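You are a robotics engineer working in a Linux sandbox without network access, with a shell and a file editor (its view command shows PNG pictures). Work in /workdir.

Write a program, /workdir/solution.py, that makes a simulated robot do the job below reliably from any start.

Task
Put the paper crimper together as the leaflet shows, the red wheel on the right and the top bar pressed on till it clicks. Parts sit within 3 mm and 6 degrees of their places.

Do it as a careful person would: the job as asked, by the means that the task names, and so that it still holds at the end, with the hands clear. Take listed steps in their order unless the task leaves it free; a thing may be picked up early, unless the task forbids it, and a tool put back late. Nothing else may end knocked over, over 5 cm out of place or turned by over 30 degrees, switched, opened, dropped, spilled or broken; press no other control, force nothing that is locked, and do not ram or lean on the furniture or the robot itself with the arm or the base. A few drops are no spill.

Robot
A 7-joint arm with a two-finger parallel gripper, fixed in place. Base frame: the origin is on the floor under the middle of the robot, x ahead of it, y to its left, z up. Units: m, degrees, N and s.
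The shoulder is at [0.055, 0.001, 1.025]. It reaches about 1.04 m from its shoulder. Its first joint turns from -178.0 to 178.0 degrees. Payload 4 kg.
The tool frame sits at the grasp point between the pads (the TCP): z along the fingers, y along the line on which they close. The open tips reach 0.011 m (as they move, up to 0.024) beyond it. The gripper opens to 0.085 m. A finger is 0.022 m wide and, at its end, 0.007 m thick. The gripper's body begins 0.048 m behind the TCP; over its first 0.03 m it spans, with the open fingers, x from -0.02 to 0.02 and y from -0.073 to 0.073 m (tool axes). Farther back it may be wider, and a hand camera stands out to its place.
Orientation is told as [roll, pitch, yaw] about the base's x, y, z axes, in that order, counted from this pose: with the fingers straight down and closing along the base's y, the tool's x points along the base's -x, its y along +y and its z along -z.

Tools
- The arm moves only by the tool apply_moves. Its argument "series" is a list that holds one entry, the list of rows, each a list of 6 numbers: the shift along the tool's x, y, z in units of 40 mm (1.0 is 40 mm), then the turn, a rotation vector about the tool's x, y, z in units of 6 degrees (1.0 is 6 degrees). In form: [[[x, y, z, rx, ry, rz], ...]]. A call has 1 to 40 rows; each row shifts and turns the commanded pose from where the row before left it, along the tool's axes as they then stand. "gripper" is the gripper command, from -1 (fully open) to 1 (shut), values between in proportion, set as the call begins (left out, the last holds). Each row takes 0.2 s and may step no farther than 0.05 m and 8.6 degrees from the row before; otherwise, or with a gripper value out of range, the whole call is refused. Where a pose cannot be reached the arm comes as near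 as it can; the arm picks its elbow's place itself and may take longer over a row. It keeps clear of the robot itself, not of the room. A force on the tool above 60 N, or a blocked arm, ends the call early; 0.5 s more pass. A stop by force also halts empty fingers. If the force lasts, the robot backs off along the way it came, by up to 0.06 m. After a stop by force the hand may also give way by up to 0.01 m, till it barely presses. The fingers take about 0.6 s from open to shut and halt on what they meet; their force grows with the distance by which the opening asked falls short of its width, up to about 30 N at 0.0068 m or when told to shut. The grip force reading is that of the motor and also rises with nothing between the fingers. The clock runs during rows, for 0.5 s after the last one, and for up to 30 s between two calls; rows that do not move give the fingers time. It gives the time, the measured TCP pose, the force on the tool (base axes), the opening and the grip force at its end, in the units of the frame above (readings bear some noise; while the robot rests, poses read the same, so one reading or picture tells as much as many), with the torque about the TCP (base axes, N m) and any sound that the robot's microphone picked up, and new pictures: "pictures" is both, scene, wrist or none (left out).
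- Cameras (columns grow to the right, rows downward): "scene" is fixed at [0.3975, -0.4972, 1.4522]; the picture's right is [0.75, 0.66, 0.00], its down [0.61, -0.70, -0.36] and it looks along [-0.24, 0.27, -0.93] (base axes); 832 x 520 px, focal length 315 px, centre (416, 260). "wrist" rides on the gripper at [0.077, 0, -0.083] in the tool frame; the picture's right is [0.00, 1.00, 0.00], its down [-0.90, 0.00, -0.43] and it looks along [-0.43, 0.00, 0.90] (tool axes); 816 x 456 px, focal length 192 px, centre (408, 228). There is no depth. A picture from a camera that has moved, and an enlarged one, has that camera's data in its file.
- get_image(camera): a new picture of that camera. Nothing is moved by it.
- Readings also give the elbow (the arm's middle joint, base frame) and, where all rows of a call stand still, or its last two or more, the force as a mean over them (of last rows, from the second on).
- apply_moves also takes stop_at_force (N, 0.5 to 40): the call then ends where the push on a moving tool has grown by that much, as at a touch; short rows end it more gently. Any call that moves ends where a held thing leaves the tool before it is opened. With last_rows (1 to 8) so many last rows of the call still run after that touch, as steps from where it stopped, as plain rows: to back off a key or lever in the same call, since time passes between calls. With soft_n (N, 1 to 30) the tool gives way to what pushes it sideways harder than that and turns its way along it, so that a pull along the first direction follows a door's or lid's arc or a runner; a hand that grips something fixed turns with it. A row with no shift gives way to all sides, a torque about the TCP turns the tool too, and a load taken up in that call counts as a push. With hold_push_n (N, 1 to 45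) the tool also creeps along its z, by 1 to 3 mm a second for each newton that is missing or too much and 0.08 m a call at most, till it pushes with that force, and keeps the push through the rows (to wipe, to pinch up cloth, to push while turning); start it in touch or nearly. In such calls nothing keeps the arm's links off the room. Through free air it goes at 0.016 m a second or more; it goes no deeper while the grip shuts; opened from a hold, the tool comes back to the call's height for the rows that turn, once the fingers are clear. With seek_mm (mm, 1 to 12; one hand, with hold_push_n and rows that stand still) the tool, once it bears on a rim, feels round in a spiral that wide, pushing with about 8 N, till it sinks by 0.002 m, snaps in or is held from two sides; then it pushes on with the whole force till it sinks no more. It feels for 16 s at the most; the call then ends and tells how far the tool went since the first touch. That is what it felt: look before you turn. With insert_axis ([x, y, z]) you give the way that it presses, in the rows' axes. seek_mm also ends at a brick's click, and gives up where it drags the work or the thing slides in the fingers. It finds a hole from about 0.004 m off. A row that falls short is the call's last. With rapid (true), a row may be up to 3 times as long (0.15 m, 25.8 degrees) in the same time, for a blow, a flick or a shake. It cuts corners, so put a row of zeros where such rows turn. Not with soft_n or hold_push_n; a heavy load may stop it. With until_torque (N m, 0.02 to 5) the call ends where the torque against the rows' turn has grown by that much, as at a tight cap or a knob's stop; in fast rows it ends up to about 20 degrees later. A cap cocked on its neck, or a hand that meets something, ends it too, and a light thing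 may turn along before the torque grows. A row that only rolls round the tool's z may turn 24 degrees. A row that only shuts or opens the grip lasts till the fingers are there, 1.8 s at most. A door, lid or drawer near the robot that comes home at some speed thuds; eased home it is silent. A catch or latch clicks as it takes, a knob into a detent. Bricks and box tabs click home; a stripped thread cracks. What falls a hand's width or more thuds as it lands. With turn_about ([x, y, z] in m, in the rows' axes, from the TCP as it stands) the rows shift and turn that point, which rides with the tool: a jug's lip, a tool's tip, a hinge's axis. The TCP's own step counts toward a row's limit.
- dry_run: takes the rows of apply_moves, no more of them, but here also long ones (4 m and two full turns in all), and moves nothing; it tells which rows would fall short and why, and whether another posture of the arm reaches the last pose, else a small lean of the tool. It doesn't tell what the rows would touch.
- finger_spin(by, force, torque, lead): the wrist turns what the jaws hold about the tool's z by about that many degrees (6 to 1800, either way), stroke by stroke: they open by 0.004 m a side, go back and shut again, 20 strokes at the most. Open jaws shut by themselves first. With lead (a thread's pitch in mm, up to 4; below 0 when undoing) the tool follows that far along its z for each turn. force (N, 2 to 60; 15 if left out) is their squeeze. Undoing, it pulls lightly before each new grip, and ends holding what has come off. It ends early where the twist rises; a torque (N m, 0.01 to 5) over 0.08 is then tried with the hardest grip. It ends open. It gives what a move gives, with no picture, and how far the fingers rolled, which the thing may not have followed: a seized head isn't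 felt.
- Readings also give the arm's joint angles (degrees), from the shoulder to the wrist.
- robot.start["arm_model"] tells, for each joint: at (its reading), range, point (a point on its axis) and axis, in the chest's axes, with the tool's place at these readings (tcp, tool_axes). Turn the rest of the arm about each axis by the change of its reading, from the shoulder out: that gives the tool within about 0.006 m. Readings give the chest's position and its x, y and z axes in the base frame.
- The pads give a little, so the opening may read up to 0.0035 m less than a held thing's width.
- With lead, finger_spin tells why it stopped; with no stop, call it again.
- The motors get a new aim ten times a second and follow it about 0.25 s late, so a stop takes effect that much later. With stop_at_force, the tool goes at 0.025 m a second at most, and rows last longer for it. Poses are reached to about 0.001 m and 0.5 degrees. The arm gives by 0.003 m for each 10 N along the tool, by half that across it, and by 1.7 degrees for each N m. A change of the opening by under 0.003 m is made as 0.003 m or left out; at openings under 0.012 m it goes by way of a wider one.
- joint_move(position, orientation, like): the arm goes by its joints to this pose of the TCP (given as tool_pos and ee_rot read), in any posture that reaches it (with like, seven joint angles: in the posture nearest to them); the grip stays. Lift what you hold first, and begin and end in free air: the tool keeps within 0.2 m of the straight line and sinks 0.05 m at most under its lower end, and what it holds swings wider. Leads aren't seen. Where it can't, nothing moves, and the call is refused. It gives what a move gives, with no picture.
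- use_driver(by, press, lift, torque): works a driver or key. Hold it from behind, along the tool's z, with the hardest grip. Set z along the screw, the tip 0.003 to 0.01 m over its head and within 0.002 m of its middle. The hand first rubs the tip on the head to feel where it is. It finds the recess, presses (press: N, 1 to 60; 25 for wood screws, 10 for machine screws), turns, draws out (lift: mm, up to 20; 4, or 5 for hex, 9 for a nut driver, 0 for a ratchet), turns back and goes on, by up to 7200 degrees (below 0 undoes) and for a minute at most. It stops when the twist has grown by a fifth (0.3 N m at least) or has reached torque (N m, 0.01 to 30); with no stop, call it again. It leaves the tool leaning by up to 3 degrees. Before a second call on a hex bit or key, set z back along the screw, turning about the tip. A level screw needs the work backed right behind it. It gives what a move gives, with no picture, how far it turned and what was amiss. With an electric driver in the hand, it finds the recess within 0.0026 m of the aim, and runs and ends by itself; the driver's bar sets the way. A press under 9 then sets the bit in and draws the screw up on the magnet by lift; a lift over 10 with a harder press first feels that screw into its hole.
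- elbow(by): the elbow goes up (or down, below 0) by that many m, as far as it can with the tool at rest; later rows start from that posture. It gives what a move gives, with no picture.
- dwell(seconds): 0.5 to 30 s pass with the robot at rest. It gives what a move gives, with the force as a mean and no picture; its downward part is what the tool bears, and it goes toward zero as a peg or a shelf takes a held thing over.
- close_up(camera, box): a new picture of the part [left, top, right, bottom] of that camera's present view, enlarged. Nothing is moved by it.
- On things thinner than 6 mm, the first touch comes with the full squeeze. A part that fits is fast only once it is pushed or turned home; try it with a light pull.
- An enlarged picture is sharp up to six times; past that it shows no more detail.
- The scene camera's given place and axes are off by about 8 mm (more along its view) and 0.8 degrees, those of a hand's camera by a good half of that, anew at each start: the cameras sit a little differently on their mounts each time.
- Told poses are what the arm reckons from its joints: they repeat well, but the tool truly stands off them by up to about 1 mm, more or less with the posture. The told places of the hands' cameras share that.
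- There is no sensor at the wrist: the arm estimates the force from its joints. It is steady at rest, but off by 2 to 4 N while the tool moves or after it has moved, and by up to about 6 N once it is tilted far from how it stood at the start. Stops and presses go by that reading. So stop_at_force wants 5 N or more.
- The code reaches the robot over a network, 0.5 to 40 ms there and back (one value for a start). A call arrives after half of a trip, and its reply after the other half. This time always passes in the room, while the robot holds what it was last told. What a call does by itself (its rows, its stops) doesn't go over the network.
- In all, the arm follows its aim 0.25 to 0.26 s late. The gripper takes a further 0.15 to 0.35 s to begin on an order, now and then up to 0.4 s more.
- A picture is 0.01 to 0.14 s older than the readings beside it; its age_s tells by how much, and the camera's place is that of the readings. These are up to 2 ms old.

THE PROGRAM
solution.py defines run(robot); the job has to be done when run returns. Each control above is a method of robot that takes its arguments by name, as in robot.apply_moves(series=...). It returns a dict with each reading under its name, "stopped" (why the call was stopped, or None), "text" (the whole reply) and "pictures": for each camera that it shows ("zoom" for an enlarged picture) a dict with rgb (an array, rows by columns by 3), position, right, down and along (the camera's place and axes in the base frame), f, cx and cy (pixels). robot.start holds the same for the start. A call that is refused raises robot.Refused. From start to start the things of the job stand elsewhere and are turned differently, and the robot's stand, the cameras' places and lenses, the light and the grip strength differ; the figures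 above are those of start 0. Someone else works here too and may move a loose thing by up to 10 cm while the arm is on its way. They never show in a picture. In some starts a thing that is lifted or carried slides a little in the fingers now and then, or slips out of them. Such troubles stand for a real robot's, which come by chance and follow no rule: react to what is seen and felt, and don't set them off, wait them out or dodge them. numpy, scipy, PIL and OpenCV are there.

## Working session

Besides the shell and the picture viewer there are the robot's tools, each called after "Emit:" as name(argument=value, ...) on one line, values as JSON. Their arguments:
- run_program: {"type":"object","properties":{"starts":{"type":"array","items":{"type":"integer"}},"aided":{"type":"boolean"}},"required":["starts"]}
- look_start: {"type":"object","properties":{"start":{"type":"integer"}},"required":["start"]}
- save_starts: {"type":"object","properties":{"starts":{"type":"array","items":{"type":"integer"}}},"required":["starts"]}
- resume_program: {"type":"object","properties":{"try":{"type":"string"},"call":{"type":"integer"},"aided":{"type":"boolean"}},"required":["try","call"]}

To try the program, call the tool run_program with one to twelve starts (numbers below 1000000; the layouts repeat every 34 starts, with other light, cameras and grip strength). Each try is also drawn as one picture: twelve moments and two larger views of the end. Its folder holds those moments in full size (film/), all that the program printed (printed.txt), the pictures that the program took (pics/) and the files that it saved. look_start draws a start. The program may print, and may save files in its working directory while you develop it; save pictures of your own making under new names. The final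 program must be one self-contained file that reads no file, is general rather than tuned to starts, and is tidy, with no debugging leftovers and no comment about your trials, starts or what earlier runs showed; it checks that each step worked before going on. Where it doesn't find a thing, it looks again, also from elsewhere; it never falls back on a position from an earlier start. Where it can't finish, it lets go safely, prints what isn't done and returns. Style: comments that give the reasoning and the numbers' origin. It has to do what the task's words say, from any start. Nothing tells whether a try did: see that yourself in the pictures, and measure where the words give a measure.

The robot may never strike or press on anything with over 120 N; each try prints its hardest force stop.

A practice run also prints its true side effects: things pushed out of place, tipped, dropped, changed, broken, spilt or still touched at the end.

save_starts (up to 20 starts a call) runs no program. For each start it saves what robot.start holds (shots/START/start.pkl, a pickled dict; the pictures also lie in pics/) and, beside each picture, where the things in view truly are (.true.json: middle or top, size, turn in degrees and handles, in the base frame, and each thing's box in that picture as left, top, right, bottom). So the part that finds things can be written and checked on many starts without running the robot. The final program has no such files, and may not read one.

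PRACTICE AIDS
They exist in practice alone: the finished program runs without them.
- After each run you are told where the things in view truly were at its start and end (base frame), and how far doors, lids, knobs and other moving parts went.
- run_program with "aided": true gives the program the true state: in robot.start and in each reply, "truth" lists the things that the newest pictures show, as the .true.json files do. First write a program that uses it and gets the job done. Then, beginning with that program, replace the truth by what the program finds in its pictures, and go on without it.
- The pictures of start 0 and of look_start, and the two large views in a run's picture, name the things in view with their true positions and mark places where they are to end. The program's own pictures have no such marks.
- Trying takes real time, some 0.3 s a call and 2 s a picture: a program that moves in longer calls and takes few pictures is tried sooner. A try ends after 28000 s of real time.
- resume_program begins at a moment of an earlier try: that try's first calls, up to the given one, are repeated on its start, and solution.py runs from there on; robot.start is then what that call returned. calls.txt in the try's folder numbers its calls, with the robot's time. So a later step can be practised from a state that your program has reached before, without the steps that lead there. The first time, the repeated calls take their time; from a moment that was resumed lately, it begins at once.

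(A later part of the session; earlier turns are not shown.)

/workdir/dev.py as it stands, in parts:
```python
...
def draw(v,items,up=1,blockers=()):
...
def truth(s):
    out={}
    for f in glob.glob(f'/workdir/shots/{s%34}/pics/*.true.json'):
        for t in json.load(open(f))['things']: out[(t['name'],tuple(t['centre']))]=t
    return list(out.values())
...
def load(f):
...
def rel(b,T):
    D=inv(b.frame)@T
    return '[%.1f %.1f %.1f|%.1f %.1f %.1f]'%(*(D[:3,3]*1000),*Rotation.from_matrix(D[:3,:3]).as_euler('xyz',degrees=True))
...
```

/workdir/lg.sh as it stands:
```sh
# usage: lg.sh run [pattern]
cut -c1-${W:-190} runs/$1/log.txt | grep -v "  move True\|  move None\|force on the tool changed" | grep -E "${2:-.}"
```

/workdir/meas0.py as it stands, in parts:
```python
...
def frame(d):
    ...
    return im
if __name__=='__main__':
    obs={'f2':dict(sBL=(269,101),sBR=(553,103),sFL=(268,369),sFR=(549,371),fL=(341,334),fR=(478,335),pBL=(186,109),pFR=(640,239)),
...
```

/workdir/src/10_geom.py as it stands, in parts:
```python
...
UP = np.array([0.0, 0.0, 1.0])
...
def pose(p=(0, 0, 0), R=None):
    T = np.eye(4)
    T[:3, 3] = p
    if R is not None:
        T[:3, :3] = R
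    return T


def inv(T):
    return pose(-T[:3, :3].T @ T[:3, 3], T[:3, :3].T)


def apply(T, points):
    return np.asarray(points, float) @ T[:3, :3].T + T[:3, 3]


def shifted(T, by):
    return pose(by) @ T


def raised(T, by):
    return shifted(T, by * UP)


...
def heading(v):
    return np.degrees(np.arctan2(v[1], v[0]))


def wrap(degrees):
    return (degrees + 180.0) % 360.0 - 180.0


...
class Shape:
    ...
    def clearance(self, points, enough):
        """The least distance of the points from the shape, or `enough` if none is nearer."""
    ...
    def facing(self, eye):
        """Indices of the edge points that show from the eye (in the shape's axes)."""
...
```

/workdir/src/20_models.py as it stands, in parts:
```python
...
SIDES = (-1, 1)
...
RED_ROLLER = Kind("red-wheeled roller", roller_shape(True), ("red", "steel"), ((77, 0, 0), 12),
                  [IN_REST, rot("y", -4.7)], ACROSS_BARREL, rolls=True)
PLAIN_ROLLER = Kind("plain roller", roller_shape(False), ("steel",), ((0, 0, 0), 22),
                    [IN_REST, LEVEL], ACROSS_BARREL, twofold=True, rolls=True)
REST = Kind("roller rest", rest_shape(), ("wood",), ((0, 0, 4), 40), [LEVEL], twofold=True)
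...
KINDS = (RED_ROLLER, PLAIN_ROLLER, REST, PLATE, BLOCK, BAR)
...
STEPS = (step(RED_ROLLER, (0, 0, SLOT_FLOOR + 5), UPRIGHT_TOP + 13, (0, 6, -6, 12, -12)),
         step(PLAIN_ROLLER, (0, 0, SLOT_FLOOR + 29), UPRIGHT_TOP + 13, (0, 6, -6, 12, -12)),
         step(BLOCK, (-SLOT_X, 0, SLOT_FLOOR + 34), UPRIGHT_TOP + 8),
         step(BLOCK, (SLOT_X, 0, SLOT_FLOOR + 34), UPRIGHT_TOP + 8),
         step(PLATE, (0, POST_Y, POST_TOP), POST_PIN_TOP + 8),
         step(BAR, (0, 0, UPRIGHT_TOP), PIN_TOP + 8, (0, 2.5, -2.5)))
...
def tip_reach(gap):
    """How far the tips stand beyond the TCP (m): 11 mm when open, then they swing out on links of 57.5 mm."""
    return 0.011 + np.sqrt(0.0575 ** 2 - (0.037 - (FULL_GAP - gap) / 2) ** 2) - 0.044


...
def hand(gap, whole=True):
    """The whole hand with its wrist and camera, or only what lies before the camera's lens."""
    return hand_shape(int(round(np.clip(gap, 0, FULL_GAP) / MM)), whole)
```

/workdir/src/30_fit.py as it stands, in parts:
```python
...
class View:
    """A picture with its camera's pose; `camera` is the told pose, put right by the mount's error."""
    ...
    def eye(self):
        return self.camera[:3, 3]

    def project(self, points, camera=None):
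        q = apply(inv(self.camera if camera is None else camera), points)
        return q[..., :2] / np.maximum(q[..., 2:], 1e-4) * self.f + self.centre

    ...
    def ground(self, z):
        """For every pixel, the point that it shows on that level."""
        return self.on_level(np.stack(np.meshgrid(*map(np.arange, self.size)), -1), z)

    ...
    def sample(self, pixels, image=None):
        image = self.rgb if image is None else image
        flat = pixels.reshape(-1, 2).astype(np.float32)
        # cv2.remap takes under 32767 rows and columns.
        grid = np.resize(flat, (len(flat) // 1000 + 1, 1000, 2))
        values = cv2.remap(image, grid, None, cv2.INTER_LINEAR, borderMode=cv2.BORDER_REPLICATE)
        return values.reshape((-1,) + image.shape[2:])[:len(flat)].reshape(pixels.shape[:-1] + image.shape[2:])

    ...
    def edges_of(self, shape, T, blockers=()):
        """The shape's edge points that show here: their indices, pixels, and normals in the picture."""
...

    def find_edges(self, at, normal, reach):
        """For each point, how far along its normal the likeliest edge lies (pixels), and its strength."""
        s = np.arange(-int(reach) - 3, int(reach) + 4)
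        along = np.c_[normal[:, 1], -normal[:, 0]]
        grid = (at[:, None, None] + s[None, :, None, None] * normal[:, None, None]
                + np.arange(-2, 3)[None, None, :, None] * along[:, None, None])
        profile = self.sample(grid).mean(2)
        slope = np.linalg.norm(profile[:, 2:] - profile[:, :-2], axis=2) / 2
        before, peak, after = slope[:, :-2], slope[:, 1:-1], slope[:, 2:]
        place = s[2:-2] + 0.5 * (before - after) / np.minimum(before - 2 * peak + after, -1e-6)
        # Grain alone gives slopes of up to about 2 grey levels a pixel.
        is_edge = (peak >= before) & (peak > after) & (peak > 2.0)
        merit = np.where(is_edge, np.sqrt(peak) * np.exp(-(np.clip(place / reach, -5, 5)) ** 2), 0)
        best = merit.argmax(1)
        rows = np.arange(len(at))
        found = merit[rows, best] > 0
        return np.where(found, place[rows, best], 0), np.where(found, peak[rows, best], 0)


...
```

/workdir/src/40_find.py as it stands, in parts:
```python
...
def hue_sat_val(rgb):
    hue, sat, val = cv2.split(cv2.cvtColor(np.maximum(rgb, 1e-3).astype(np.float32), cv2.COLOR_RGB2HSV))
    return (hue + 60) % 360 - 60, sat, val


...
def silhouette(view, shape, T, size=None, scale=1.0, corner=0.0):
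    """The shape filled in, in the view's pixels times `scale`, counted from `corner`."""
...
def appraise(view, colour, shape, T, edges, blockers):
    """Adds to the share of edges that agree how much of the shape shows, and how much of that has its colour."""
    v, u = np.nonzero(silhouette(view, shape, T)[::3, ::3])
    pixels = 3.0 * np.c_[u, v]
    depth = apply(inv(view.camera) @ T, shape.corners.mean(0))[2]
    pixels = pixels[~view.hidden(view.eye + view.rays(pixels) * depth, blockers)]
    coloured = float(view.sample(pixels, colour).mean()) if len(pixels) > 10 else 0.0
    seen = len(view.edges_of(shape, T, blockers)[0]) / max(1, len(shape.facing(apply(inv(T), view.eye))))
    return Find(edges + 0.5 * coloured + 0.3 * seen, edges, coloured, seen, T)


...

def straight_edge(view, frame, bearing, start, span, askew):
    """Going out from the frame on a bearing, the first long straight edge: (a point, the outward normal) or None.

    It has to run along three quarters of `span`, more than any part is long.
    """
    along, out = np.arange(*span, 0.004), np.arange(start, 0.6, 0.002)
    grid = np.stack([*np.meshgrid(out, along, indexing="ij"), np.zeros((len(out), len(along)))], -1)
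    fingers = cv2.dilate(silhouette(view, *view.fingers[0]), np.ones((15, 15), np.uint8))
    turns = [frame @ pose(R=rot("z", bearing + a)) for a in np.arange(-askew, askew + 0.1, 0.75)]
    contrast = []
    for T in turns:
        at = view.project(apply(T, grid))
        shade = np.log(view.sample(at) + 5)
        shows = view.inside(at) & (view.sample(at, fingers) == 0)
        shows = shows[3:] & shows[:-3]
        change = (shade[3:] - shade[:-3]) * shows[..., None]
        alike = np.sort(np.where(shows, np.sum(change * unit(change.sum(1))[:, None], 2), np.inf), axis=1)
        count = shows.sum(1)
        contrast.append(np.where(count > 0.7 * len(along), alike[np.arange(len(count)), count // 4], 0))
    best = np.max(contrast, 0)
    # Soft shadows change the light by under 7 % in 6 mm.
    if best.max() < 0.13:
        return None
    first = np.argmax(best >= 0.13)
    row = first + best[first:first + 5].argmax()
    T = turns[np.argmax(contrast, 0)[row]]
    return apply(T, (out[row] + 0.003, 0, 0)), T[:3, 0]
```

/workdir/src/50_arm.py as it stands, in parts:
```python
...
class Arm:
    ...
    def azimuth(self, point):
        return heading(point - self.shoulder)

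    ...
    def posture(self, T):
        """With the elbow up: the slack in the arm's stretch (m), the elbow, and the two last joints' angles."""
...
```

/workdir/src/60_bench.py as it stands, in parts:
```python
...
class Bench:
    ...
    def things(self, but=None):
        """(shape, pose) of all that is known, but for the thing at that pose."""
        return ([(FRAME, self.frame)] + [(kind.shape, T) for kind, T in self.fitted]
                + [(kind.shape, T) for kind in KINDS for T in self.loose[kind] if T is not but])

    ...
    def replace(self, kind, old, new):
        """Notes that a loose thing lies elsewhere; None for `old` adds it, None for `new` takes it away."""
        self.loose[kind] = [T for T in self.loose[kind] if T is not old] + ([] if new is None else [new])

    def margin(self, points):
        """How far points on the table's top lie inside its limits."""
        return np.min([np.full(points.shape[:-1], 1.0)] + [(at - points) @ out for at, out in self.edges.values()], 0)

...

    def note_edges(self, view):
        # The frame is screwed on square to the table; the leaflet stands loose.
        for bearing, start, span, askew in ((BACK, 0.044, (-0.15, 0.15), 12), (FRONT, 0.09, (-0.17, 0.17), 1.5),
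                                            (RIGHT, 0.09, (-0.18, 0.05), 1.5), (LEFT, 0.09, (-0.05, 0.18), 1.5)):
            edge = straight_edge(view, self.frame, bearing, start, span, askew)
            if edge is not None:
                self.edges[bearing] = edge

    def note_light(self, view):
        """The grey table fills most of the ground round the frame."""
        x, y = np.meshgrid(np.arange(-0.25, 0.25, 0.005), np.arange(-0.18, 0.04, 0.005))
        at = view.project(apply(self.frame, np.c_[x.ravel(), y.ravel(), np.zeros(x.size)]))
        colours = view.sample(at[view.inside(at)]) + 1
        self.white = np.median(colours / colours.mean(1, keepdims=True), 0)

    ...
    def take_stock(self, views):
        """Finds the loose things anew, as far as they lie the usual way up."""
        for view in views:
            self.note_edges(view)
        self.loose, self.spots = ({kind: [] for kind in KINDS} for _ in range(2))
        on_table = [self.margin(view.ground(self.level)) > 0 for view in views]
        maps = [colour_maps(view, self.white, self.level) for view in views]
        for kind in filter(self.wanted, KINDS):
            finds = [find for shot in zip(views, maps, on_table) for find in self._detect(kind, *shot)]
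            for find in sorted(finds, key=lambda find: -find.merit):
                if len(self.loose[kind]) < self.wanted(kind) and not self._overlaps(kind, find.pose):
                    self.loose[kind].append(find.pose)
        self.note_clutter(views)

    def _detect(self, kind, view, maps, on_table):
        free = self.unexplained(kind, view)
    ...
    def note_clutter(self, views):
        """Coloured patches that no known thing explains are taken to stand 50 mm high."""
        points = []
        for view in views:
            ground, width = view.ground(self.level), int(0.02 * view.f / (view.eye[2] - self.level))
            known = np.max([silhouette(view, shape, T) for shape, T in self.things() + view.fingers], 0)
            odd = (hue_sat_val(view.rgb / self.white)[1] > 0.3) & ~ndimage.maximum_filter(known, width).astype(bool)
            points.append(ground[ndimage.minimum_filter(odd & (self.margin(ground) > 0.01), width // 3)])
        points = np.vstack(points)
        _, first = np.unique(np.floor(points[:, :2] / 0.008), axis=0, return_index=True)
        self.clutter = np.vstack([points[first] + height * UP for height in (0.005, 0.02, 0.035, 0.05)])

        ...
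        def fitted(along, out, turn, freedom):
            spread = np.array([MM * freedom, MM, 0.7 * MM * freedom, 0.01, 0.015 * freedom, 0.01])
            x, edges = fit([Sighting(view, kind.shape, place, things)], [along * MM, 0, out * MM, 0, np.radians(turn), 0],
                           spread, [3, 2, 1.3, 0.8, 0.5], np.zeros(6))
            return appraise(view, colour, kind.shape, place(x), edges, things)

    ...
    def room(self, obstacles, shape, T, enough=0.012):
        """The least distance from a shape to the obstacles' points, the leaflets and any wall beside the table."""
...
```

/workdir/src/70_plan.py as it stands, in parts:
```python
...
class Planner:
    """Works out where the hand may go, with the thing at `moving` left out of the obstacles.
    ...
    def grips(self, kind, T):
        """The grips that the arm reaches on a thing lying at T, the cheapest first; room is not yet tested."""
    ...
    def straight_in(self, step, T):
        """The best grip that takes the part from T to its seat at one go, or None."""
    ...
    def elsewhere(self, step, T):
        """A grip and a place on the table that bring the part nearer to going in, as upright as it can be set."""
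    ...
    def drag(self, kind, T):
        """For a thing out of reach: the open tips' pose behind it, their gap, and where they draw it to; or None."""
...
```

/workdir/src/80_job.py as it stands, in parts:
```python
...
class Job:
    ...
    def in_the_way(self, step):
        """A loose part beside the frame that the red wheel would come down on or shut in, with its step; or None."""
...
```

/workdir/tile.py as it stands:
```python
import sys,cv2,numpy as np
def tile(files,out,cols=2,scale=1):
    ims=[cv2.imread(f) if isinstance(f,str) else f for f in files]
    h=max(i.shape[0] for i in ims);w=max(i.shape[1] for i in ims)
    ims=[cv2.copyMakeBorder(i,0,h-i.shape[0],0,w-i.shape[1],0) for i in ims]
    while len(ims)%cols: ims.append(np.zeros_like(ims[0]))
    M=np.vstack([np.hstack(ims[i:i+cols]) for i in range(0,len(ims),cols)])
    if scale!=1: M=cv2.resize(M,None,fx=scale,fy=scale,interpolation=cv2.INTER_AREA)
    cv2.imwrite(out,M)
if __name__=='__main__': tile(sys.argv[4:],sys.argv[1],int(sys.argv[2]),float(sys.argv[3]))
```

```bash
cd /workdir; sh lg.sh 015_start6 | head -60; sh lg.sh 015_start1 | head -50
```

```text
[23s c3] frame [489.8 432.7 739.4] -45.05 mount [5.6 3.5 7.2] [ 0.5  0.3 -0.2]
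[31s c12] stock red-w[-131.9 -126.9 27.2|0.0 0.0 -1.3] plain[-128.7 -61.3 27.2|-0.0 -0.0 177.1] rolle[-130.3 -93.5 -0.1|-0.0 -0.0 177.2] feed [198.3 -115.0 -0.2|-0.0 0.0 -126.2] beari[81.7 -
[31s c14] ASIDE top bar [145.2 12.3 -0.2|-0.0 0.0 -169.8]
[31s c15] TAKE top bar [145.2 12.3 -0.2|-0.0 0.0 -169.8] cost 2 pitch 0 w 0.044 gap 0.06
[47s c15] refind top bar e0.86 c1.00 s1.00 [145.0 12.3 -0.1|-0.0 0.0 -169.8] d03
[51s c15] refind top bar e0.82 c0.95 s1.00 [144.7 12.1 -0.2|-0.0 0.0 -169.8] d04
[57s c20] hold e0.76 c0.93 s0.96 [248.4 0.2 31.4|0.0 0.1 150.3] nom e0.76 max e0.78 slid [ 1.2 -0.1 -0.1] [0.  0.1 0. ] d05
[63s c26] hold e0.77 c0.96 s0.96 [250.2 -0.0 19.4|0.0 0.2 149.7] nom e0.77 max e0.77 slid [-0.1 -0.  -0.6] [-0.   0.1 -0. ] d06
[72s c26] PUT [250.0 -0.0 -0.0|0.0 0.0 150.0] short -0.7
[75s c26] TAKE red-wheeled roller [-131.9 -126.9 27.2|0.0 0.0 -1.3] cost 5 pitch 0 w 0.024 gap 0.04
[83s c27] refind red-wheeled roller e0.48 c0.91 s0.98 [-131.8 -126.3 26.3|0.0 0.0 -2.2] d07
[86s c27] refind red-wheeled roller e0.58 c0.89 s0.95 [-131.5 -125.6 26.3|0.0 0.0 -2.9] d08
[92s c32] hold e0.59 c0.88 s0.78 [0.3 0.2 113.1|-0.0 -0.4 -0.4] nom e0.59 max e0.59 slid [-0.   0.6  0.3] [-0.  -0.5 -0.2] d09
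[98s c37] hold e0.57 c0.92 s0.77 [-0.4 0.0 100.7|0.0 0.0 0.1] nom e0.57 max e0.58 slid [ 0.2 -0.   0.2] [ 0. -0.  0.] d10
[109s c37] PUT [-0.1 -0.0 34.3|0.0 0.0 -0.0] short -1.1
[112s c37] seated True e0.62 c0.90 s0.54 [-0.7 0.5 33.9|-0.0 0.4 -0.1] d11
[112s c37] TAKE plain roller [-128.7 -61.3 27.2|-0.0 -0.0 177.1] cost 13 pitch 0 w 0.024 gap 0.04
[115s c38] refind plain roller e0.56 c0.94 s1.00 [-129.1 -62.4 26.9|-0.0 -0.0 177.1] d12
[118s c38] refind plain roller e0.63 c0.92 s1.00 [-129.0 -62.7 27.0|-0.0 -0.0 177.5] d13
[124s c42] hold e0.65 c0.92 s0.88 [-0.0 0.4 113.6|-0.0 0.6 -180.0] nom e0.65 max e0.65 slid [ 0.2 -0.6 -0.1] [-0.   0.4  0.2] d14
[130s c47] hold e0.62 c0.94 s0.89 [0.3 -0.4 101.7|-0.1 -0.0 180.0] nom e0.62 max e0.62 slid [0.1 0.2 0.1] [-0.  -0.1 -0.1] d15
[139s c47] PUT [-0.0 -0.1 58.3|0.0 -0.0 180.0] short -0.5
[141s c47] seated True e0.72 c0.98 s0.83 [-1.7 -0.5 58.5|-0.0 0.5 179.9] d16
[141s c48] TAKE bearing block [81.7 -108.3 0.1|-0.0 -0.0 123.7] cost 17 pitch 0 w 0.0187 gap 0.035
[147s c48] refind bearing block e0.95 c0.94 s1.00 [81.7 -108.3 0.8|-0.0 -0.0 123.2] d17
[150s c48] refind bearing block e0.96 c0.97 s1.00 [81.7 -108.3 0.7|-0.0 0.0 123.2] d18
[156s c52] hold e0.75 c0.93 s1.00 [-55.7 1.2 108.5|-0.5 -0.3 179.9] nom e0.75 max e0.81 slid [ 0.2 -0.7  0.6] [-0.3 -0.2  0.2] d19
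[162s c53] hold e0.88 c0.93 s0.87 [-55.6 0.2 96.3|0.0 -0.2 179.9] nom e0.88 max e0.88 slid [-0.5 -0.1  0.2] [-0.   0.1 -0.1] d20
[166s c53] PUT [-55.9 -0.1 63.2|0.0 -0.0 -180.0] short 0.6
[169s c53] seated True e0.97 c0.90 s0.82 [-56.3 -0.3 63.3|0.9 -0.3 179.7] d21
[169s c53] ASIDE bearing block [-81.0 25.2 0.1|-0.0 -0.0 114.4]
[169s c53] SETBACK there is no way to take the bearing block
[176s c60] stock rolle[-130.4 -94.3 -0.2|-0.0 -0.0 177.5] feed [198.1 -115.1 -0.2|-0.0 0.0 -126.2] beari[-81.1 25.0 0.2|-0.0 -0.0 114.1] top b[251.4 0.9 -0.3|-0.0 -0.0 149.8] ['d22', 'd23'] 
[176s c60] ASIDE bearing block [-81.1 25.0 0.2|-0.0 -0.0 114.1]
[176s c60] SETBACK there is no way to take the bearing block
[190s c67] stock rolle[-130.3 -94.4 -0.2|-0.0 -0.0 177.6] feed [198.1 -115.3 -0.3|-0.0 0.0 -126.2] beari[-80.9 24.9 0.1|-0.0 -0.0 114.4] top b[251.3 0.7 -0.2|-0.0 -0.0 149.8] ['d24', 'd25'] 
[190s c67] ASIDE bearing block [-80.9 24.9 0.1|-0.0 -0.0 114.4]
[190s c67] SETBACK there is no way to take the bearing block
[204s c74] stock rolle[-130.4 -94.2 -0.4|-0.0 0.0 177.5] feed [198.1 -115.4 -0.2|-0.0 0.0 -126.1] beari[-81.1 25.0 0.1|-0.0 -0.0 114.6] top b[251.3 0.6 -0.2|-0.0 -0.0 149.8] ['d26', 'd27'] {
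[204s c74] ASIDE bearing block [-81.1 25.0 0.1|-0.0 -0.0 114.6]
[204s c75] SETBACK there is no way to take the bearing block
[218s c81] stock rolle[-130.3 -94.2 -0.3|-0.0 -0.0 177.5] feed [198.2 -115.3 -0.2|-0.0 0.0 -126.2] beari[-80.9 25.0 0.1|-0.0 -0.0 114.3] top b[251.5 0.7 -0.3|-0.0 -0.0 149.8] ['d28', 'd29'] 
[218s c81] ASIDE bearing block [-80.9 25.0 0.1|-0.0 -0.0 114.3]
[218s c82] SETBACK there is no way to take the bearing block
[232s c89] stock rolle[-130.1 -94.3 -0.3|-0.0 0.0 177.5] feed [197.9 -115.3 -0.2|-0.0 0.0 -126.2] beari[-80.8 25.0 0.2|-0.0 -0.0 114.4] top b[251.1 0.7 -0.2|-0.0 -0.0 149.8] ['d30', 'd31'] {
[232s c89] ASIDE bearing block [-80.8 25.0 0.2|-0.0 -0.0 114.4]
[232s c89] SETBACK there is no way to take the bearing block
[246s c96] stock rolle[-130.4 -94.6 -0.3|-0.0 -0.0 177.5] feed [198.3 -115.1 -0.2|-0.0 0.0 -126.2] beari[-81.0 24.7 0.1|-0.0 -0.0 114.6] top b[251.6 0.9 -0.2|-0.0 -0.0 149.8] ['d32', 'd33'] 
[246s c96] ASIDE bearing block [-81.0 24.7 0.1|-0.0 -0.0 114.6]
[246s c96] SETBACK there is no way to take the bearing block
[260s c103] stock rolle[-130.2 -94.3 -0.1|-0.0 -0.0 177.5] feed [198.0 -115.2 -0.2|-0.0 0.0 -126.1] beari[-80.7 25.0 0.1|-0.0 -0.0 114.3] top b[251.2 0.8 -0.2|-0.0 -0.0 149.8] ['d34', 'd35']
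[260s c103] ASIDE bearing block [-80.7 25.0 0.1|-0.0 -0.0 114.3]
[260s c103] SETBACK there is no way to take the bearing block
[273s c110] stock rolle[-130.1 -94.4 -0.3|-0.0 0.0 177.5] feed [198.2 -115.6 -0.1|-0.0 0.0 -126.2] beari[-80.7 24.8 0.1|-0.0 -0.0 114.5] top b[251.4 0.4 -0.2|-0.0 -0.0 149.8] ['d36', 'd37'] 
[273s c110] ASIDE bearing block [-80.7 24.8 0.1|-0.0 -0.0 114.5]
[273s c110] SETBACK there is no way to take the bearing block
[287s c117] stock rolle[-130.2 -94.3 -0.3|-0.0 0.0 177.5] feed [198.1 -115.1 -0.2|-0.0 0.0 -126.2] beari[-80.8 25.0 0.1|-0.0 -0.0 114.4] top b[251.3 0.9 -0.3|-0.0 -0.0 149.8] ['d38', 'd39'] 
[287s c117] ASIDE bearing block [-80.8 25.0 0.1|-0.0 -0.0 114.4]
[287s c117] SETBACK there is no way to take the bearing block
[300s c123] stock rolle[-130.3 -94.5 -0.2|-0.0 -0.0 177.5] feed [197.9 -115.2 -0.3|-0.0 0.0 -126.2] beari[-80.9 24.7 0.1|-0.0 -0.0 114.3] top b[251.1 0.8 -0.2|-0.0 -0.0 149.8] ['d40', 'd41']
[22s c4] frame [595.1 326.1 739.3] -45.07 mount [2.6 3.7 1.4] [ 0.2 -0.1  0. ]
[29s c12] stock red-w[-255.7 -66.2 27.0|0.0 0.0 -27.4] plain[-221.3 -7.6 26.8|-0.0 -0.0 149.6] rolle[-238.6 -36.8 -0.0|-0.0 -0.0 147.5] feed [25.7 -122.5 -0.5|0.0 0.0 15.0] beari[-59.0 -91.7
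[29s c12] ASIDE top bar [155.3 24.2 -0.2|-0.0 -0.0 -176.8]
[29s c12] SETBACK there is no way to take the top bar
[45s c20] stock red-w[-255.9 -66.0 27.0|0.0 0.0 -27.4] plain[-221.5 -7.5 26.8|-0.0 -0.0 149.6] rolle[-238.4 -36.2 0.0|-0.0 -0.0 148.2] feed [25.6 -122.4 -0.6|0.0 0.0 15.0] beari[-59.1 -91.5 
[45s c20] ASIDE top bar [155.3 24.4 -0.1|-0.0 -0.0 -176.8]
[45s c21] SETBACK there is no way to take the top bar
[61s c29] stock red-w[-255.8 -65.3 27.0|0.0 0.0 -27.7] plain[-222.2 -8.0 26.9|-0.0 -0.0 147.8] rolle[-239.1 -36.5 -0.0|-0.0 -0.0 147.4] feed [25.8 -122.7 -0.5|0.0 0.0 15.0] beari[-58.9 -91.8
[61s c29] ASIDE top bar [155.5 24.2 0.1|-0.0 -0.0 -176.8]
[61s c30] SETBACK there is no way to take the top bar
[77s c37] stock red-w[-256.0 -65.5 27.1|0.0 0.0 -27.5] plain[-222.0 -7.8 26.9|-0.0 -0.0 148.9] rolle[-237.9 -34.9 0.1|-0.0 -0.0 149.5] feed [25.8 -122.4 -0.6|0.0 0.0 15.0] beari[-58.9 -91.5 
[77s c37] ASIDE top bar [155.4 24.4 -0.2|-0.0 -0.0 -176.8]
[77s c38] SETBACK there is no way to take the top bar
[92s c45] stock red-w[-256.0 -66.0 27.0|0.0 0.0 -27.4] plain[-222.0 -8.1 26.9|-0.0 -0.0 147.7] rolle[-239.0 -36.5 -0.0|-0.0 -0.0 147.5] feed [25.9 -122.4 -0.6|0.0 0.0 15.0] beari[-58.8 -91.5
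[92s c45] ASIDE top bar [155.5 24.4 -0.3|-0.0 -0.0 -176.8]
[92s c45] SETBACK there is no way to take the top bar
[107s c54] stock red-w[-255.8 -65.5 27.0|0.0 0.0 -27.8] plain[-221.8 -7.3 26.9|-0.0 -0.0 149.6] rolle[-238.8 -36.3 0.1|-0.0 -0.0 147.9] feed [25.7 -122.4 -0.5|0.0 0.0 14.9] beari[-59.1 -91.5
[107s c54] ASIDE top bar [155.4 24.4 -0.1|-0.0 -0.0 -176.8]
[107s c54] SETBACK there is no way to take the top bar
[123s c62] stock red-w[-255.5 -65.4 27.1|0.0 0.0 -27.6] plain[-221.5 -7.4 26.9|-0.0 -0.0 149.2] rolle[-237.4 -34.7 -0.2|-0.0 -0.0 149.4] feed [25.8 -122.4 -0.6|0.0 0.0 15.0] beari[-58.9 -91.
[123s c62] ASIDE top bar [155.4 24.3 -0.3|-0.0 -0.0 -176.8]
[123s c63] SETBACK there is no way to take the top bar
[138s c70] stock red-w[-256.0 -65.5 27.0|0.0 0.0 -27.6] plain[-222.3 -8.0 26.8|-0.0 -0.0 148.0] rolle[-237.8 -34.7 0.1|-0.0 -0.0 149.5] feed [25.8 -122.5 -0.5|0.0 0.0 15.0] beari[-58.9 -91.6
[138s c70] ASIDE top bar [155.3 24.3 -0.2|-0.0 -0.0 -176.8]
[138s c71] SETBACK there is no way to take the top bar
[154s c79] stock red-w[-255.7 -66.0 27.0|0.0 0.0 -27.5] plain[-221.9 -8.2 26.7|-0.0 -0.0 148.1] rolle[-238.6 -36.8 -0.0|-0.0 -0.0 147.5] feed [25.9 -122.4 -0.6|0.0 0.0 15.0] beari[-58.7 -91.
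[154s c79] ASIDE top bar [155.4 24.3 -0.3|-0.0 -0.0 -176.8]
[154s c79] SETBACK there is no way to take the top bar
[169s c87] stock red-w[-255.5 -65.7 27.0|0.0 0.0 -27.7] plain[-222.0 -8.2 26.8|-0.0 -0.0 147.7] rolle[-237.5 -34.7 0.1|-0.0 -0.0 149.6] feed [26.0 -122.3 -0.5|0.0 0.0 14.9] beari[-58.7 -91.4
[169s c87] ASIDE top bar [155.7 24.5 -0.1|-0.0 -0.0 -176.8]
[169s c87] SETBACK there is no way to take the top bar
[184s c95] stock red-w[-256.1 -66.4 26.9|0.0 0.0 -27.3] plain[-221.8 -7.7 26.7|-0.0 -0.0 149.2] rolle[-237.6 -34.9 -0.1|-0.0 -0.0 149.4] feed [25.8 -122.4 -0.6|0.0 0.0 15.0] beari[-58.9 -91.
[184s c95] ASIDE top bar [155.3 24.3 -0.2|-0.0 -0.0 -176.7]
[184s c96] SETBACK there is no way to take the top bar
[200s c103] stock red-w[-256.2 -66.1 27.1|0.0 0.0 -27.3] plain[-222.4 -8.2 26.8|-0.0 -0.0 147.7] rolle[-237.7 -34.8 -0.1|-0.0 -0.0 149.2] feed [25.8 -122.7 -0.6|0.0 0.0 15.0] beari[-58.9 -91
[200s c104] ASIDE top bar [155.3 24.1 -0.3|-0.0 -0.0 -176.7]
[200s c104] SETBACK there is no way to take the top bar
[215s c112] stock red-w[-255.9 -66.0 27.0|0.0 0.0 -27.5] plain[-222.0 -8.1 27.0|-0.0 -0.0 148.1] rolle[-238.9 -36.7 -0.0|-0.0 -0.0 147.5] feed [25.6 -122.6 -0.5|0.0 0.0 15.0] beari[-59.2 -91
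[215s c112] ASIDE top bar [155.1 24.2 -0.2|-0.0 -0.0 -176.7]
[215s c113] SETBACK there is no way to take the top bar
[232s c121] stock red-w[-256.1 -66.1 27.0|0.0 0.0 -27.4] plain[-222.1 -8.2 27.0|-0.0 -0.0 147.7] rolle[-239.0 -36.5 -0.0|-0.0 -0.0 147.4] feed [25.8 -122.4 -0.6|0.0 0.0 15.0] beari[-59.0 -91
[232s c121] ASIDE top bar [155.3 24.3 -0.2|-0.0 -0.0 -176.8]
[232s c122] SETBACK there is no way to take the top bar
[241s c122] END []
```

```bash
cd /workdir; export OMP_NUM_THREADS=1; python - <<'E'
import re
p='src/40_find.py';s=open(p).read()
s=s.replace('''def straight_edge(view, frame, bearing, start, span, askew):
    """Going out from the frame on a bearing, the first long straight edge: (a point, the outward normal) or None.

    It has to run along three quarters of `span`, more than any part is long.
    """''','''def straight_edge(view, covered, frame, bearing, start, span, askew):
    """Going out from the frame on a bearing, the first long straight edge: (a point, the outward normal) or None.

    It has to run along three quarters of what shows of `span`, more than any part is long.
    """''')
s=s.replace('''    fingers = cv2.dilate(silhouette(view, *view.fingers[0]), np.ones((15, 15), np.uint8))
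''','')
s=s.replace("view.sample(at, fingers) == 0","view.sample(at, covered) == 0")
s=s.replace("count > 0.7 * len(along)","count > 0.45 * len(along)")
s=s.replace('''    seen = len(view.edges_of(shape, T, blockers)[0]) / max(1, len(shape.facing(apply(inv(T), view.eye))))
''','''    seen = view.share_in_sight(shape, T, blockers)
''')
open(p,'w').write(s)
p='src/30_fit.py';s=open(p).read()
s=s.replace('''    def find_edges(self, at''','''    def share_in_sight(self, shape, T, blockers):
        return len(self.edges_of(shape, T, blockers)[0]) / max(1, len(shape.facing(apply(inv(T), self.eye))))

    def find_edges(self, at''')
open(p,'w').write(s)
p='src/60_bench.py';s=open(p).read()
s=s.replace('''    def note_edges(self, view):
        # The frame''','''    def covered(self, view, margin):
        """A mask of the fingers and the known things, widened by a margin (m)."""
        known = np.max([silhouette(view, shape, T) for shape, T in self.things() + view.fingers], 0)
        return ndimage.maximum_filter(known, 1 + int(2 * margin * view.f / (view.eye[2] - self.level)))

    def note_edges(self, view):
        covered = self.covered(view, 0.004)
        # The frame''')
s=s.replace("straight_edge(view, self.frame,","straight_edge(view, covered, self.frame,")
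s=s.replace('''        for view in views:
            self.note_edges(view)
        self.loose, self.spots''','''        self.loose, self.spots''')
s=s.replace('''                    self.loose[kind].append(find.pose)
        self.note_clutter(views)''','''                    self.loose[kind].append(find.pose)
        for view in views:
            self.note_edges(view)
        self.note_clutter(views)''')
s=s.replace('''            ground, width = view.ground(self.level), int(0.02 * view.f / (view.eye[2] - self.level))
            known = np.max([silhouette(view, shape, T) for shape, T in self.things() + view.fingers], 0)
            odd = (hue_sat_val(view.rgb / self.white)[1] > 0.3) & ~ndimage.maximum_filter(known, width).astype(bool)
            points.append(ground[ndimage.minimum_filter(odd & (self.margin(ground) > 0.01), width // 3)])''','''            ground, least = view.ground(self.level), int(0.007 * view.f / (view.eye[2] - self.level))
            odd = (hue_sat_val(view.rgb / self.white)[1] > 0.3) & (self.covered(view, 0.01) == 0)
            points.append(ground[ndimage.minimum_filter(odd & (self.margin(ground) > 0.01), least)])''')
open(p,'w').write(s)
E
cat > t12.py <<'E'
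exec(open('dev.py').read())
cal=pickle.load(open('cal.pkl','rb'))
for s in map(int,sys.argv[1:]):
    d=pickle.load(open(f'runs/010_start{s}/data.pkl','rb'));m,TF=cal[s]
    W,*V=[View(d[k][0],m,d[k][1],d[k][2]) for k in ('wide0','zL','zR')]
    B=Bench(TF);B.note_edges(W);B.note_light(W)
    E=lambda:{k:int(np.linalg.norm(apply(inv(TF),a))*1000) for k,(a,o) in B.edges.items()}
    e0=E();B.take_stock(V)
    pickle.dump(dict(views=[],frame=B.frame,white=B.white,edges=B.edges,clutter=B.clutter,loose={k.name:v for k,v in B.loose.items()},fitted=[]),open(f'lay/{s}.pkl','wb'))
    print(s,e0,E(),[len(B.loose[k]) for k in KINDS],len(B.clutter))
E
mkdir -p lay; python t12.py 0 1 2 3 4 5 > /tmp/a & python t12.py 6 7 8 9 10 11 >/tmp/b; wait; cat /tmp/a /tmp/b
```

```text
0 {90: 69, -90: 199, 0: 447} {90: 69, -90: 200, 0: 445} [1, 1, 1, 1, 2, 1] 476
1 {90: 71, -90: 199, 0: 445} {90: 71, -90: 198, 0: 447} [1, 1, 1, 1, 2, 1] 456
2 {90: 68, -90: 201, 0: 447} {90: 70, -90: 201, 0: 447} [1, 1, 1, 1, 2, 1] 488
3 {90: 67, -90: 199, 180: 463} {90: 68, -90: 199, 180: 463, 0: 447} [1, 1, 1, 1, 2, 1] 200
4 {90: 68, -90: 199, 0: 447} {90: 71, -90: 199, 0: 447} [1, 1, 1, 1, 2, 1] 456
5 {90: 56, -90: 199, 0: 447} {90: 59, -90: 199, 0: 447} [1, 1, 1, 1, 2, 1] 484
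6 {90: 77, -90: 199, 0: 449} {90: 79, -90: 201, 0: 447} [1, 1, 1, 1, 2, 1] 464
7 {90: 72, -90: 199, 0: 447} {90: 74, -90: 199, 0: 447} [1, 1, 1, 1, 2, 1] 468
8 {90: 59, -90: 199, 0: 447} {90: 67, -90: 199, 0: 447} [1, 1, 1, 1, 2, 1] 464
9 {90: 58, -90: 199, 0: 447} {90: 55, -90: 199, 0: 447} [1, 1, 1, 1, 2, 1] 448
10 {90: 58, -90: 199, 0: 447} {90: 58, -90: 201, 0: 447} [1, 0, 0, 1, 2, 1] 204
11 {90: 64, -90: 199, 0: 447} {90: 64, -90: 201, 0: 447} [1, 1, 1, 1, 2, 1] 456
```

```bash
cd /workdir; export OMP_NUM_THREADS=1; cat > t13.py <<'E'
exec(open('dev.py').read())
import types
def mkjob(s,f=None):
    st=pickle.load(open(f'shots/{s%34}/start.pkl','rb'))
    j=Job(types.SimpleNamespace(start=st));j.bench=load(f or f'lay/{s}.pkl')['bench'];return j
def g2s(j,kind,T,g):
    p=Planner(j.arm,j.bench,T)
    return f'c{g.cost:.0f} p{np.degrees(np.arcsin(g.tool[2,0])):.0f} r{p.room(g.tool,g.gap)*1000:.0f}'+(f' s{(g.gap-g.width)*500:.0f}' if g.gap-g.width<0.015 else '')
def sim(s):
    j=mkjob(s);b=j.bench;o=[];t0=time.time()
    def aside(step,T):
        p=Planner(j.arm,b,T);plan=p.elsewhere(step,T)
        if plan: o.append(f'ASIDE {step.kind.name[:5]} {g2s(j,step.kind,T,plan[0])}');b.replace(step.kind,T,plan[1]);return True
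        plan=p.drag(step.kind,T)
        if plan: o.append(f'DRAG {step.kind.name[:5]}');b.replace(step.kind,T,shifted(T,(plan[2]-plan[0])[:3,3]*0.8));return True
        o.append(f'FAIL {step.kind.name[:5]} {rel(b,T)}');b.replace(step.kind,T,None);return False
    for step in STEPS:
        kind=step.kind
        for _ in range(5):
            if not b.loose[kind]: o.append('-');break
            w=j.in_the_way(step)
            if w: aside(*w);continue
            plans=[(Planner(j.arm,b,T).straight_in(step,T),T) for T in b.loose[kind]]
            g,T=min(plans,key=lambda p:p[0].cost if p[0] else np.inf)
            if g is None:
                if not aside(step,T): break
                continue
            o.append(g2s(j,kind,T,g));b.replace(kind,T,None);break
        b.fitted.append((kind,b.frame@step.seat))
    print(s,' | '.join(o),f'{time.time()-t0:.0f}s')
if __name__=='__main__':
    for s in map(int,sys.argv[1:]): sim(s)
E
python t13.py 0 1 2 3 4 5 > /tmp/a & python t13.py 6 7 8 9 10 11 >/tmp/b; wait; cat /tmp/a /tmp/b
```

```text
0 c5 p0 r12 | c13 p-0 r12 | c16 p0 r12 | ASIDE beari c41 p20 r7 | c15 p0 r12 | c29 p0 r12 | c3 p0 r12 4s
1 ASIDE top b c39 p0 r2 s4 | c5 p0 r12 | c11 p0 r12 | c17 p0 r12 | c39 p-0 r4 | c26 p0 r12 | c4 p0 r12 2s
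2 c5 p-0 r12 | c13 p0 r8 | c16 p0 r12 | c16 p0 r12 | c28 p0 r12 | c10 p0 r7 1s
3 c3 p0 r12 | c11 p0 r12 | c17 p0 r11 | ASIDE beari c24 p10 r7 | c76 p20 r2 | c28 p0 r12 | c43 p30 r12 3s
4 c4 p0 r12 | c12 p-0 r12 | c14 p0 r12 | c39 p0 r4 | c26 p0 r12 | c5 p0 r12 1s
5 c23 p0 r12 | c36 p0 r12 | c43 p10 r6 s4 | ASIDE beari c10 p0 r11 | c26 p10 r12 | c26 p-0 r12 | c28 p10 r12 2s
6 ASIDE top b c2 p0 r12 | c5 p0 r12 | c13 p0 r12 | c16 p0 r10 | ASIDE beari c87 p-45 r3 s4 | c17 p0 r12 | c29 p0 r12 | c5 p0 r12 6s
7 c4 p0 r12 | c12 p0 r12 | c15 p-0 r12 | c39 p0 r3 | c28 p-0 r12 | c4 p0 r12 2s
8 ASIDE top b c9 p-0 r12 | c5 p-0 r12 | c12 p-0 r12 | c14 p0 r12 | c17 p0 r12 | ASIDE feed  c16 p-0 r12 | c47 p20 r12 | c4 p0 r12 4s
9 ASIDE top b c8 p0 r12 | c11 p0 r12 | c19 p0 r12 | c20 p0 r12 | c46 p10 r4 | c27 p0 r12 | c12 p0 r12 2s
10 c25 p0 r7 s4 | - | c17 p0 r12 | c43 p10 r6 | ASIDE feed  c17 p-0 r12 | c29 p0 r12 | c4 p-0 r12 2s
11 c5 p0 r12 | FAIL plain [-233.9 10.8 27.1|0.0 -0.0 -159.5] | c16 p0 r12 | c28 p0 r5 | c44 p0 r12 | c4 p0 r12 2s
```

```bash
cd /workdir; export OMP_NUM_THREADS=1; python - <<'E'
exec(open('t13.py').read().split("if __name__")[0])
cal=pickle.load(open('cal.pkl','rb'))
ims=[]
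for s in (11,10):
    d=pickle.load(open(f'runs/010_start{s}/data.pkl','rb'));m,TF=cal[s]
    W,*V=[View(d[k][0],m,d[k][1],d[k][2]) for k in ('wide0','zL','zR')]
    j=mkjob(s);B=j.bench
    for v in V:
        im=draw(v,B.things())
        for u in v.project(B.clutter[B.clutter[:,2]<B.level+0.01]).astype(int): cv2.circle(im,tuple(map(int,u)),1,(255,255,0))
        ims.append(im)
tile(ims,'v/m.png',2,0.9)
j=mkjob(11);B=j.bench;T=B.loose[PLAIN_ROLLER][0];B.loose[RED_ROLLER]=[]
p=Planner(j.arm,B,T)
print(len(p.grips(PLAIN_ROLLER,T)))
for g in p.grips(PLAIN_ROLLER,T)[:6]:
    H=hand(0.032)
    print(round(g.cost),[round(H.clearance(apply(inv(g.tool),pts),0.012)*1000,1) for pts in (apply(B.loose[REST][0],REST.shape.skin),B.clutter)],round(B.room(np.zeros((0,3)),H,g.tool)*1000,1))
E
```

```text
0
```

View /workdir/v/m.png

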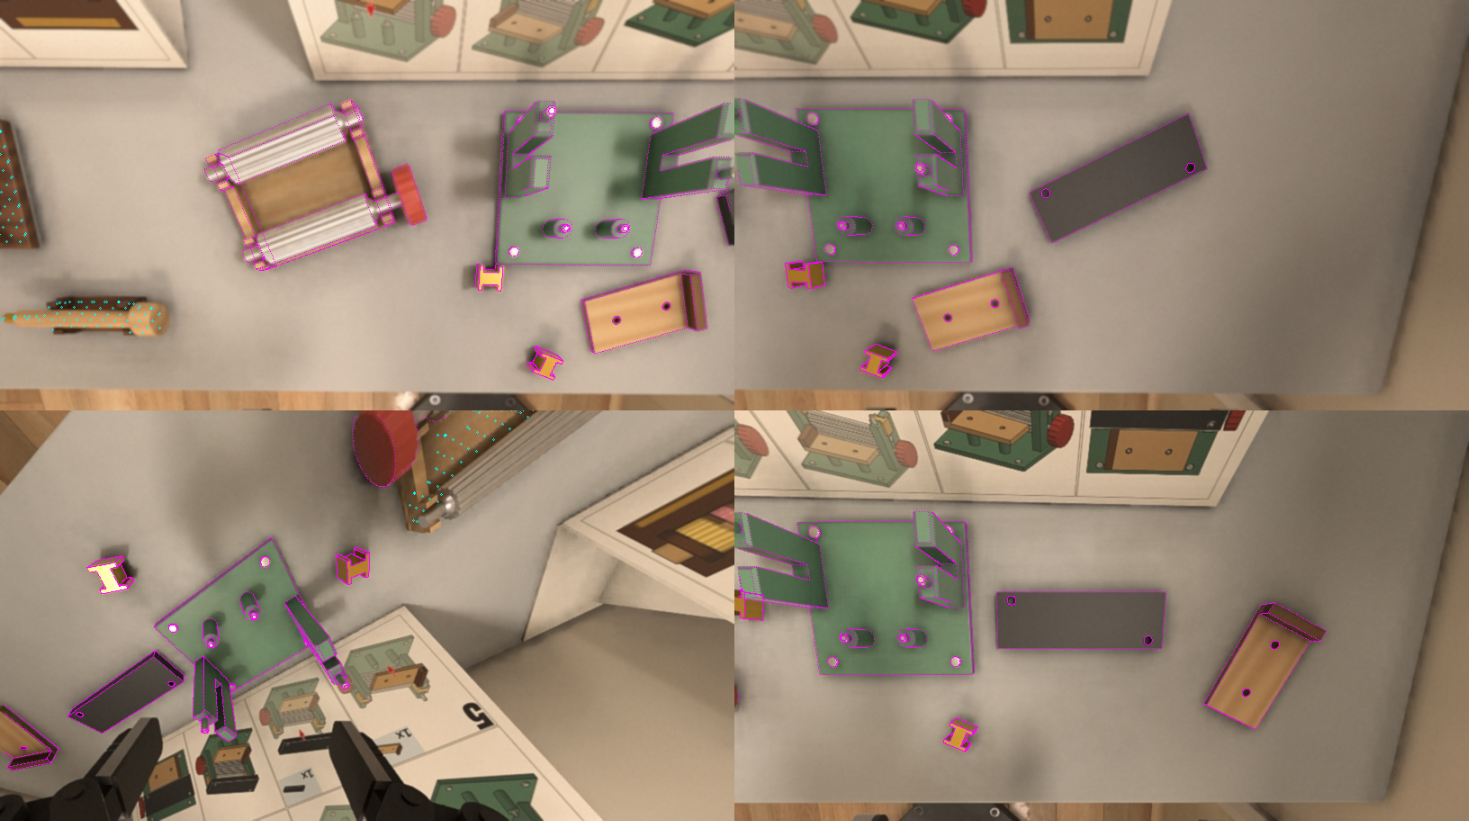

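```bash
cd /workdir; export OMP_NUM_THREADS=1; python - <<'E'
exec(open('t13.py').read().split("if __name__")[0])
j=mkjob(11);B=j.bench;T=B.loose[PLAIN_ROLLER][0];a=j.arm
print(B.frame[:3,3],heading(B.frame[:3,0]),T[:3,3],a.shoulder,np.hypot(*(T[:2,3]-a.shoulder[:2])),a.upper_arm,a.forearm,a.hand_length, a.azimuth(T[:3,3]),heading(T[:3,0]))
for side in SIDES:
  for pitch in (0,-20,20,-45,45):
    y=side*T[:3,1];z=Rotation.from_rotvec(np.radians(pitch)*y).apply(-UP)
    tool=pose(T[:3,3]+0.01*z-tip_reach(0.024)*z,np.c_[np.cross(y,z),y,z])
    print(side,pitch,[np.round([a.posture(raised(tool,h))[i]*k for i,k in ((0,1000),(2,1),(3,1))]) for h in (0,0.06)])
import numpy as np
for s in range(34):
    st=pickle.load(open(f'shots/{s}/start.pkl','rb'));A=Arm(types.SimpleNamespace(start=st))
    o=[]
    for t in truth(s):
        r=np.hypot(*(np.array(t['centre'][:2])-A.shoulder[:2]))
        if r>0.78 and 'leaflet' not in t['name'] and t['name'].split()[-1] in('roller','block','plate','bar'): o.append(f"{t['name']} {r:.3f} rel{wrap(t['yaw']-A.azimuth(np.array(t['centre']))):.0f}")
    if o: print(s,round(A.shoulder[2],3),o)
E
```

```text
[0.489 0.503 0.739] -44.8945134765367 [0.331 0.676 0.766] [ 0.063 -0.004  1.025] 0.7311993076721345 0.4207762588359757 0.31440652028862254 0.30950008077543373 68.49145200298355 155.56321289442428
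-1 0 [array([ 1., 91., 87.]), array([ -7., 100.,  87.])]
-1 -20 [array([-11.,  97.,  80.]), array([-17., 101.,  82.])]
-1 20 [array([-0., 95., 94.]), array([ -6., 100.,  93.])]
-1 -45 [array([-43., 102.,  74.]), array([-43., 106.,  77.])]
-1 45 [array([-20.,  99., 102.]), array([-20., 102.,  99.])]
1 0 [array([  1.,  91., -93.]), array([ -7., 100., -93.])]
1 -20 [array([ -0.,  95., -86.]), array([ -6., 100., -87.])]
1 20 [array([ -11.,   97., -100.]), array([-17., 101., -98.])]
1 -45 [array([-20.,  99., -78.]), array([-20., 102., -81.])]
1 45 [array([ -43.,  102., -106.]), array([ -43.,  106., -103.])]
3 1.025 ['top bar 0.851 rel168']
25 1.025 ['top bar 0.789 rel6']
28 1.025 ['top bar 0.825 rel-102']
```

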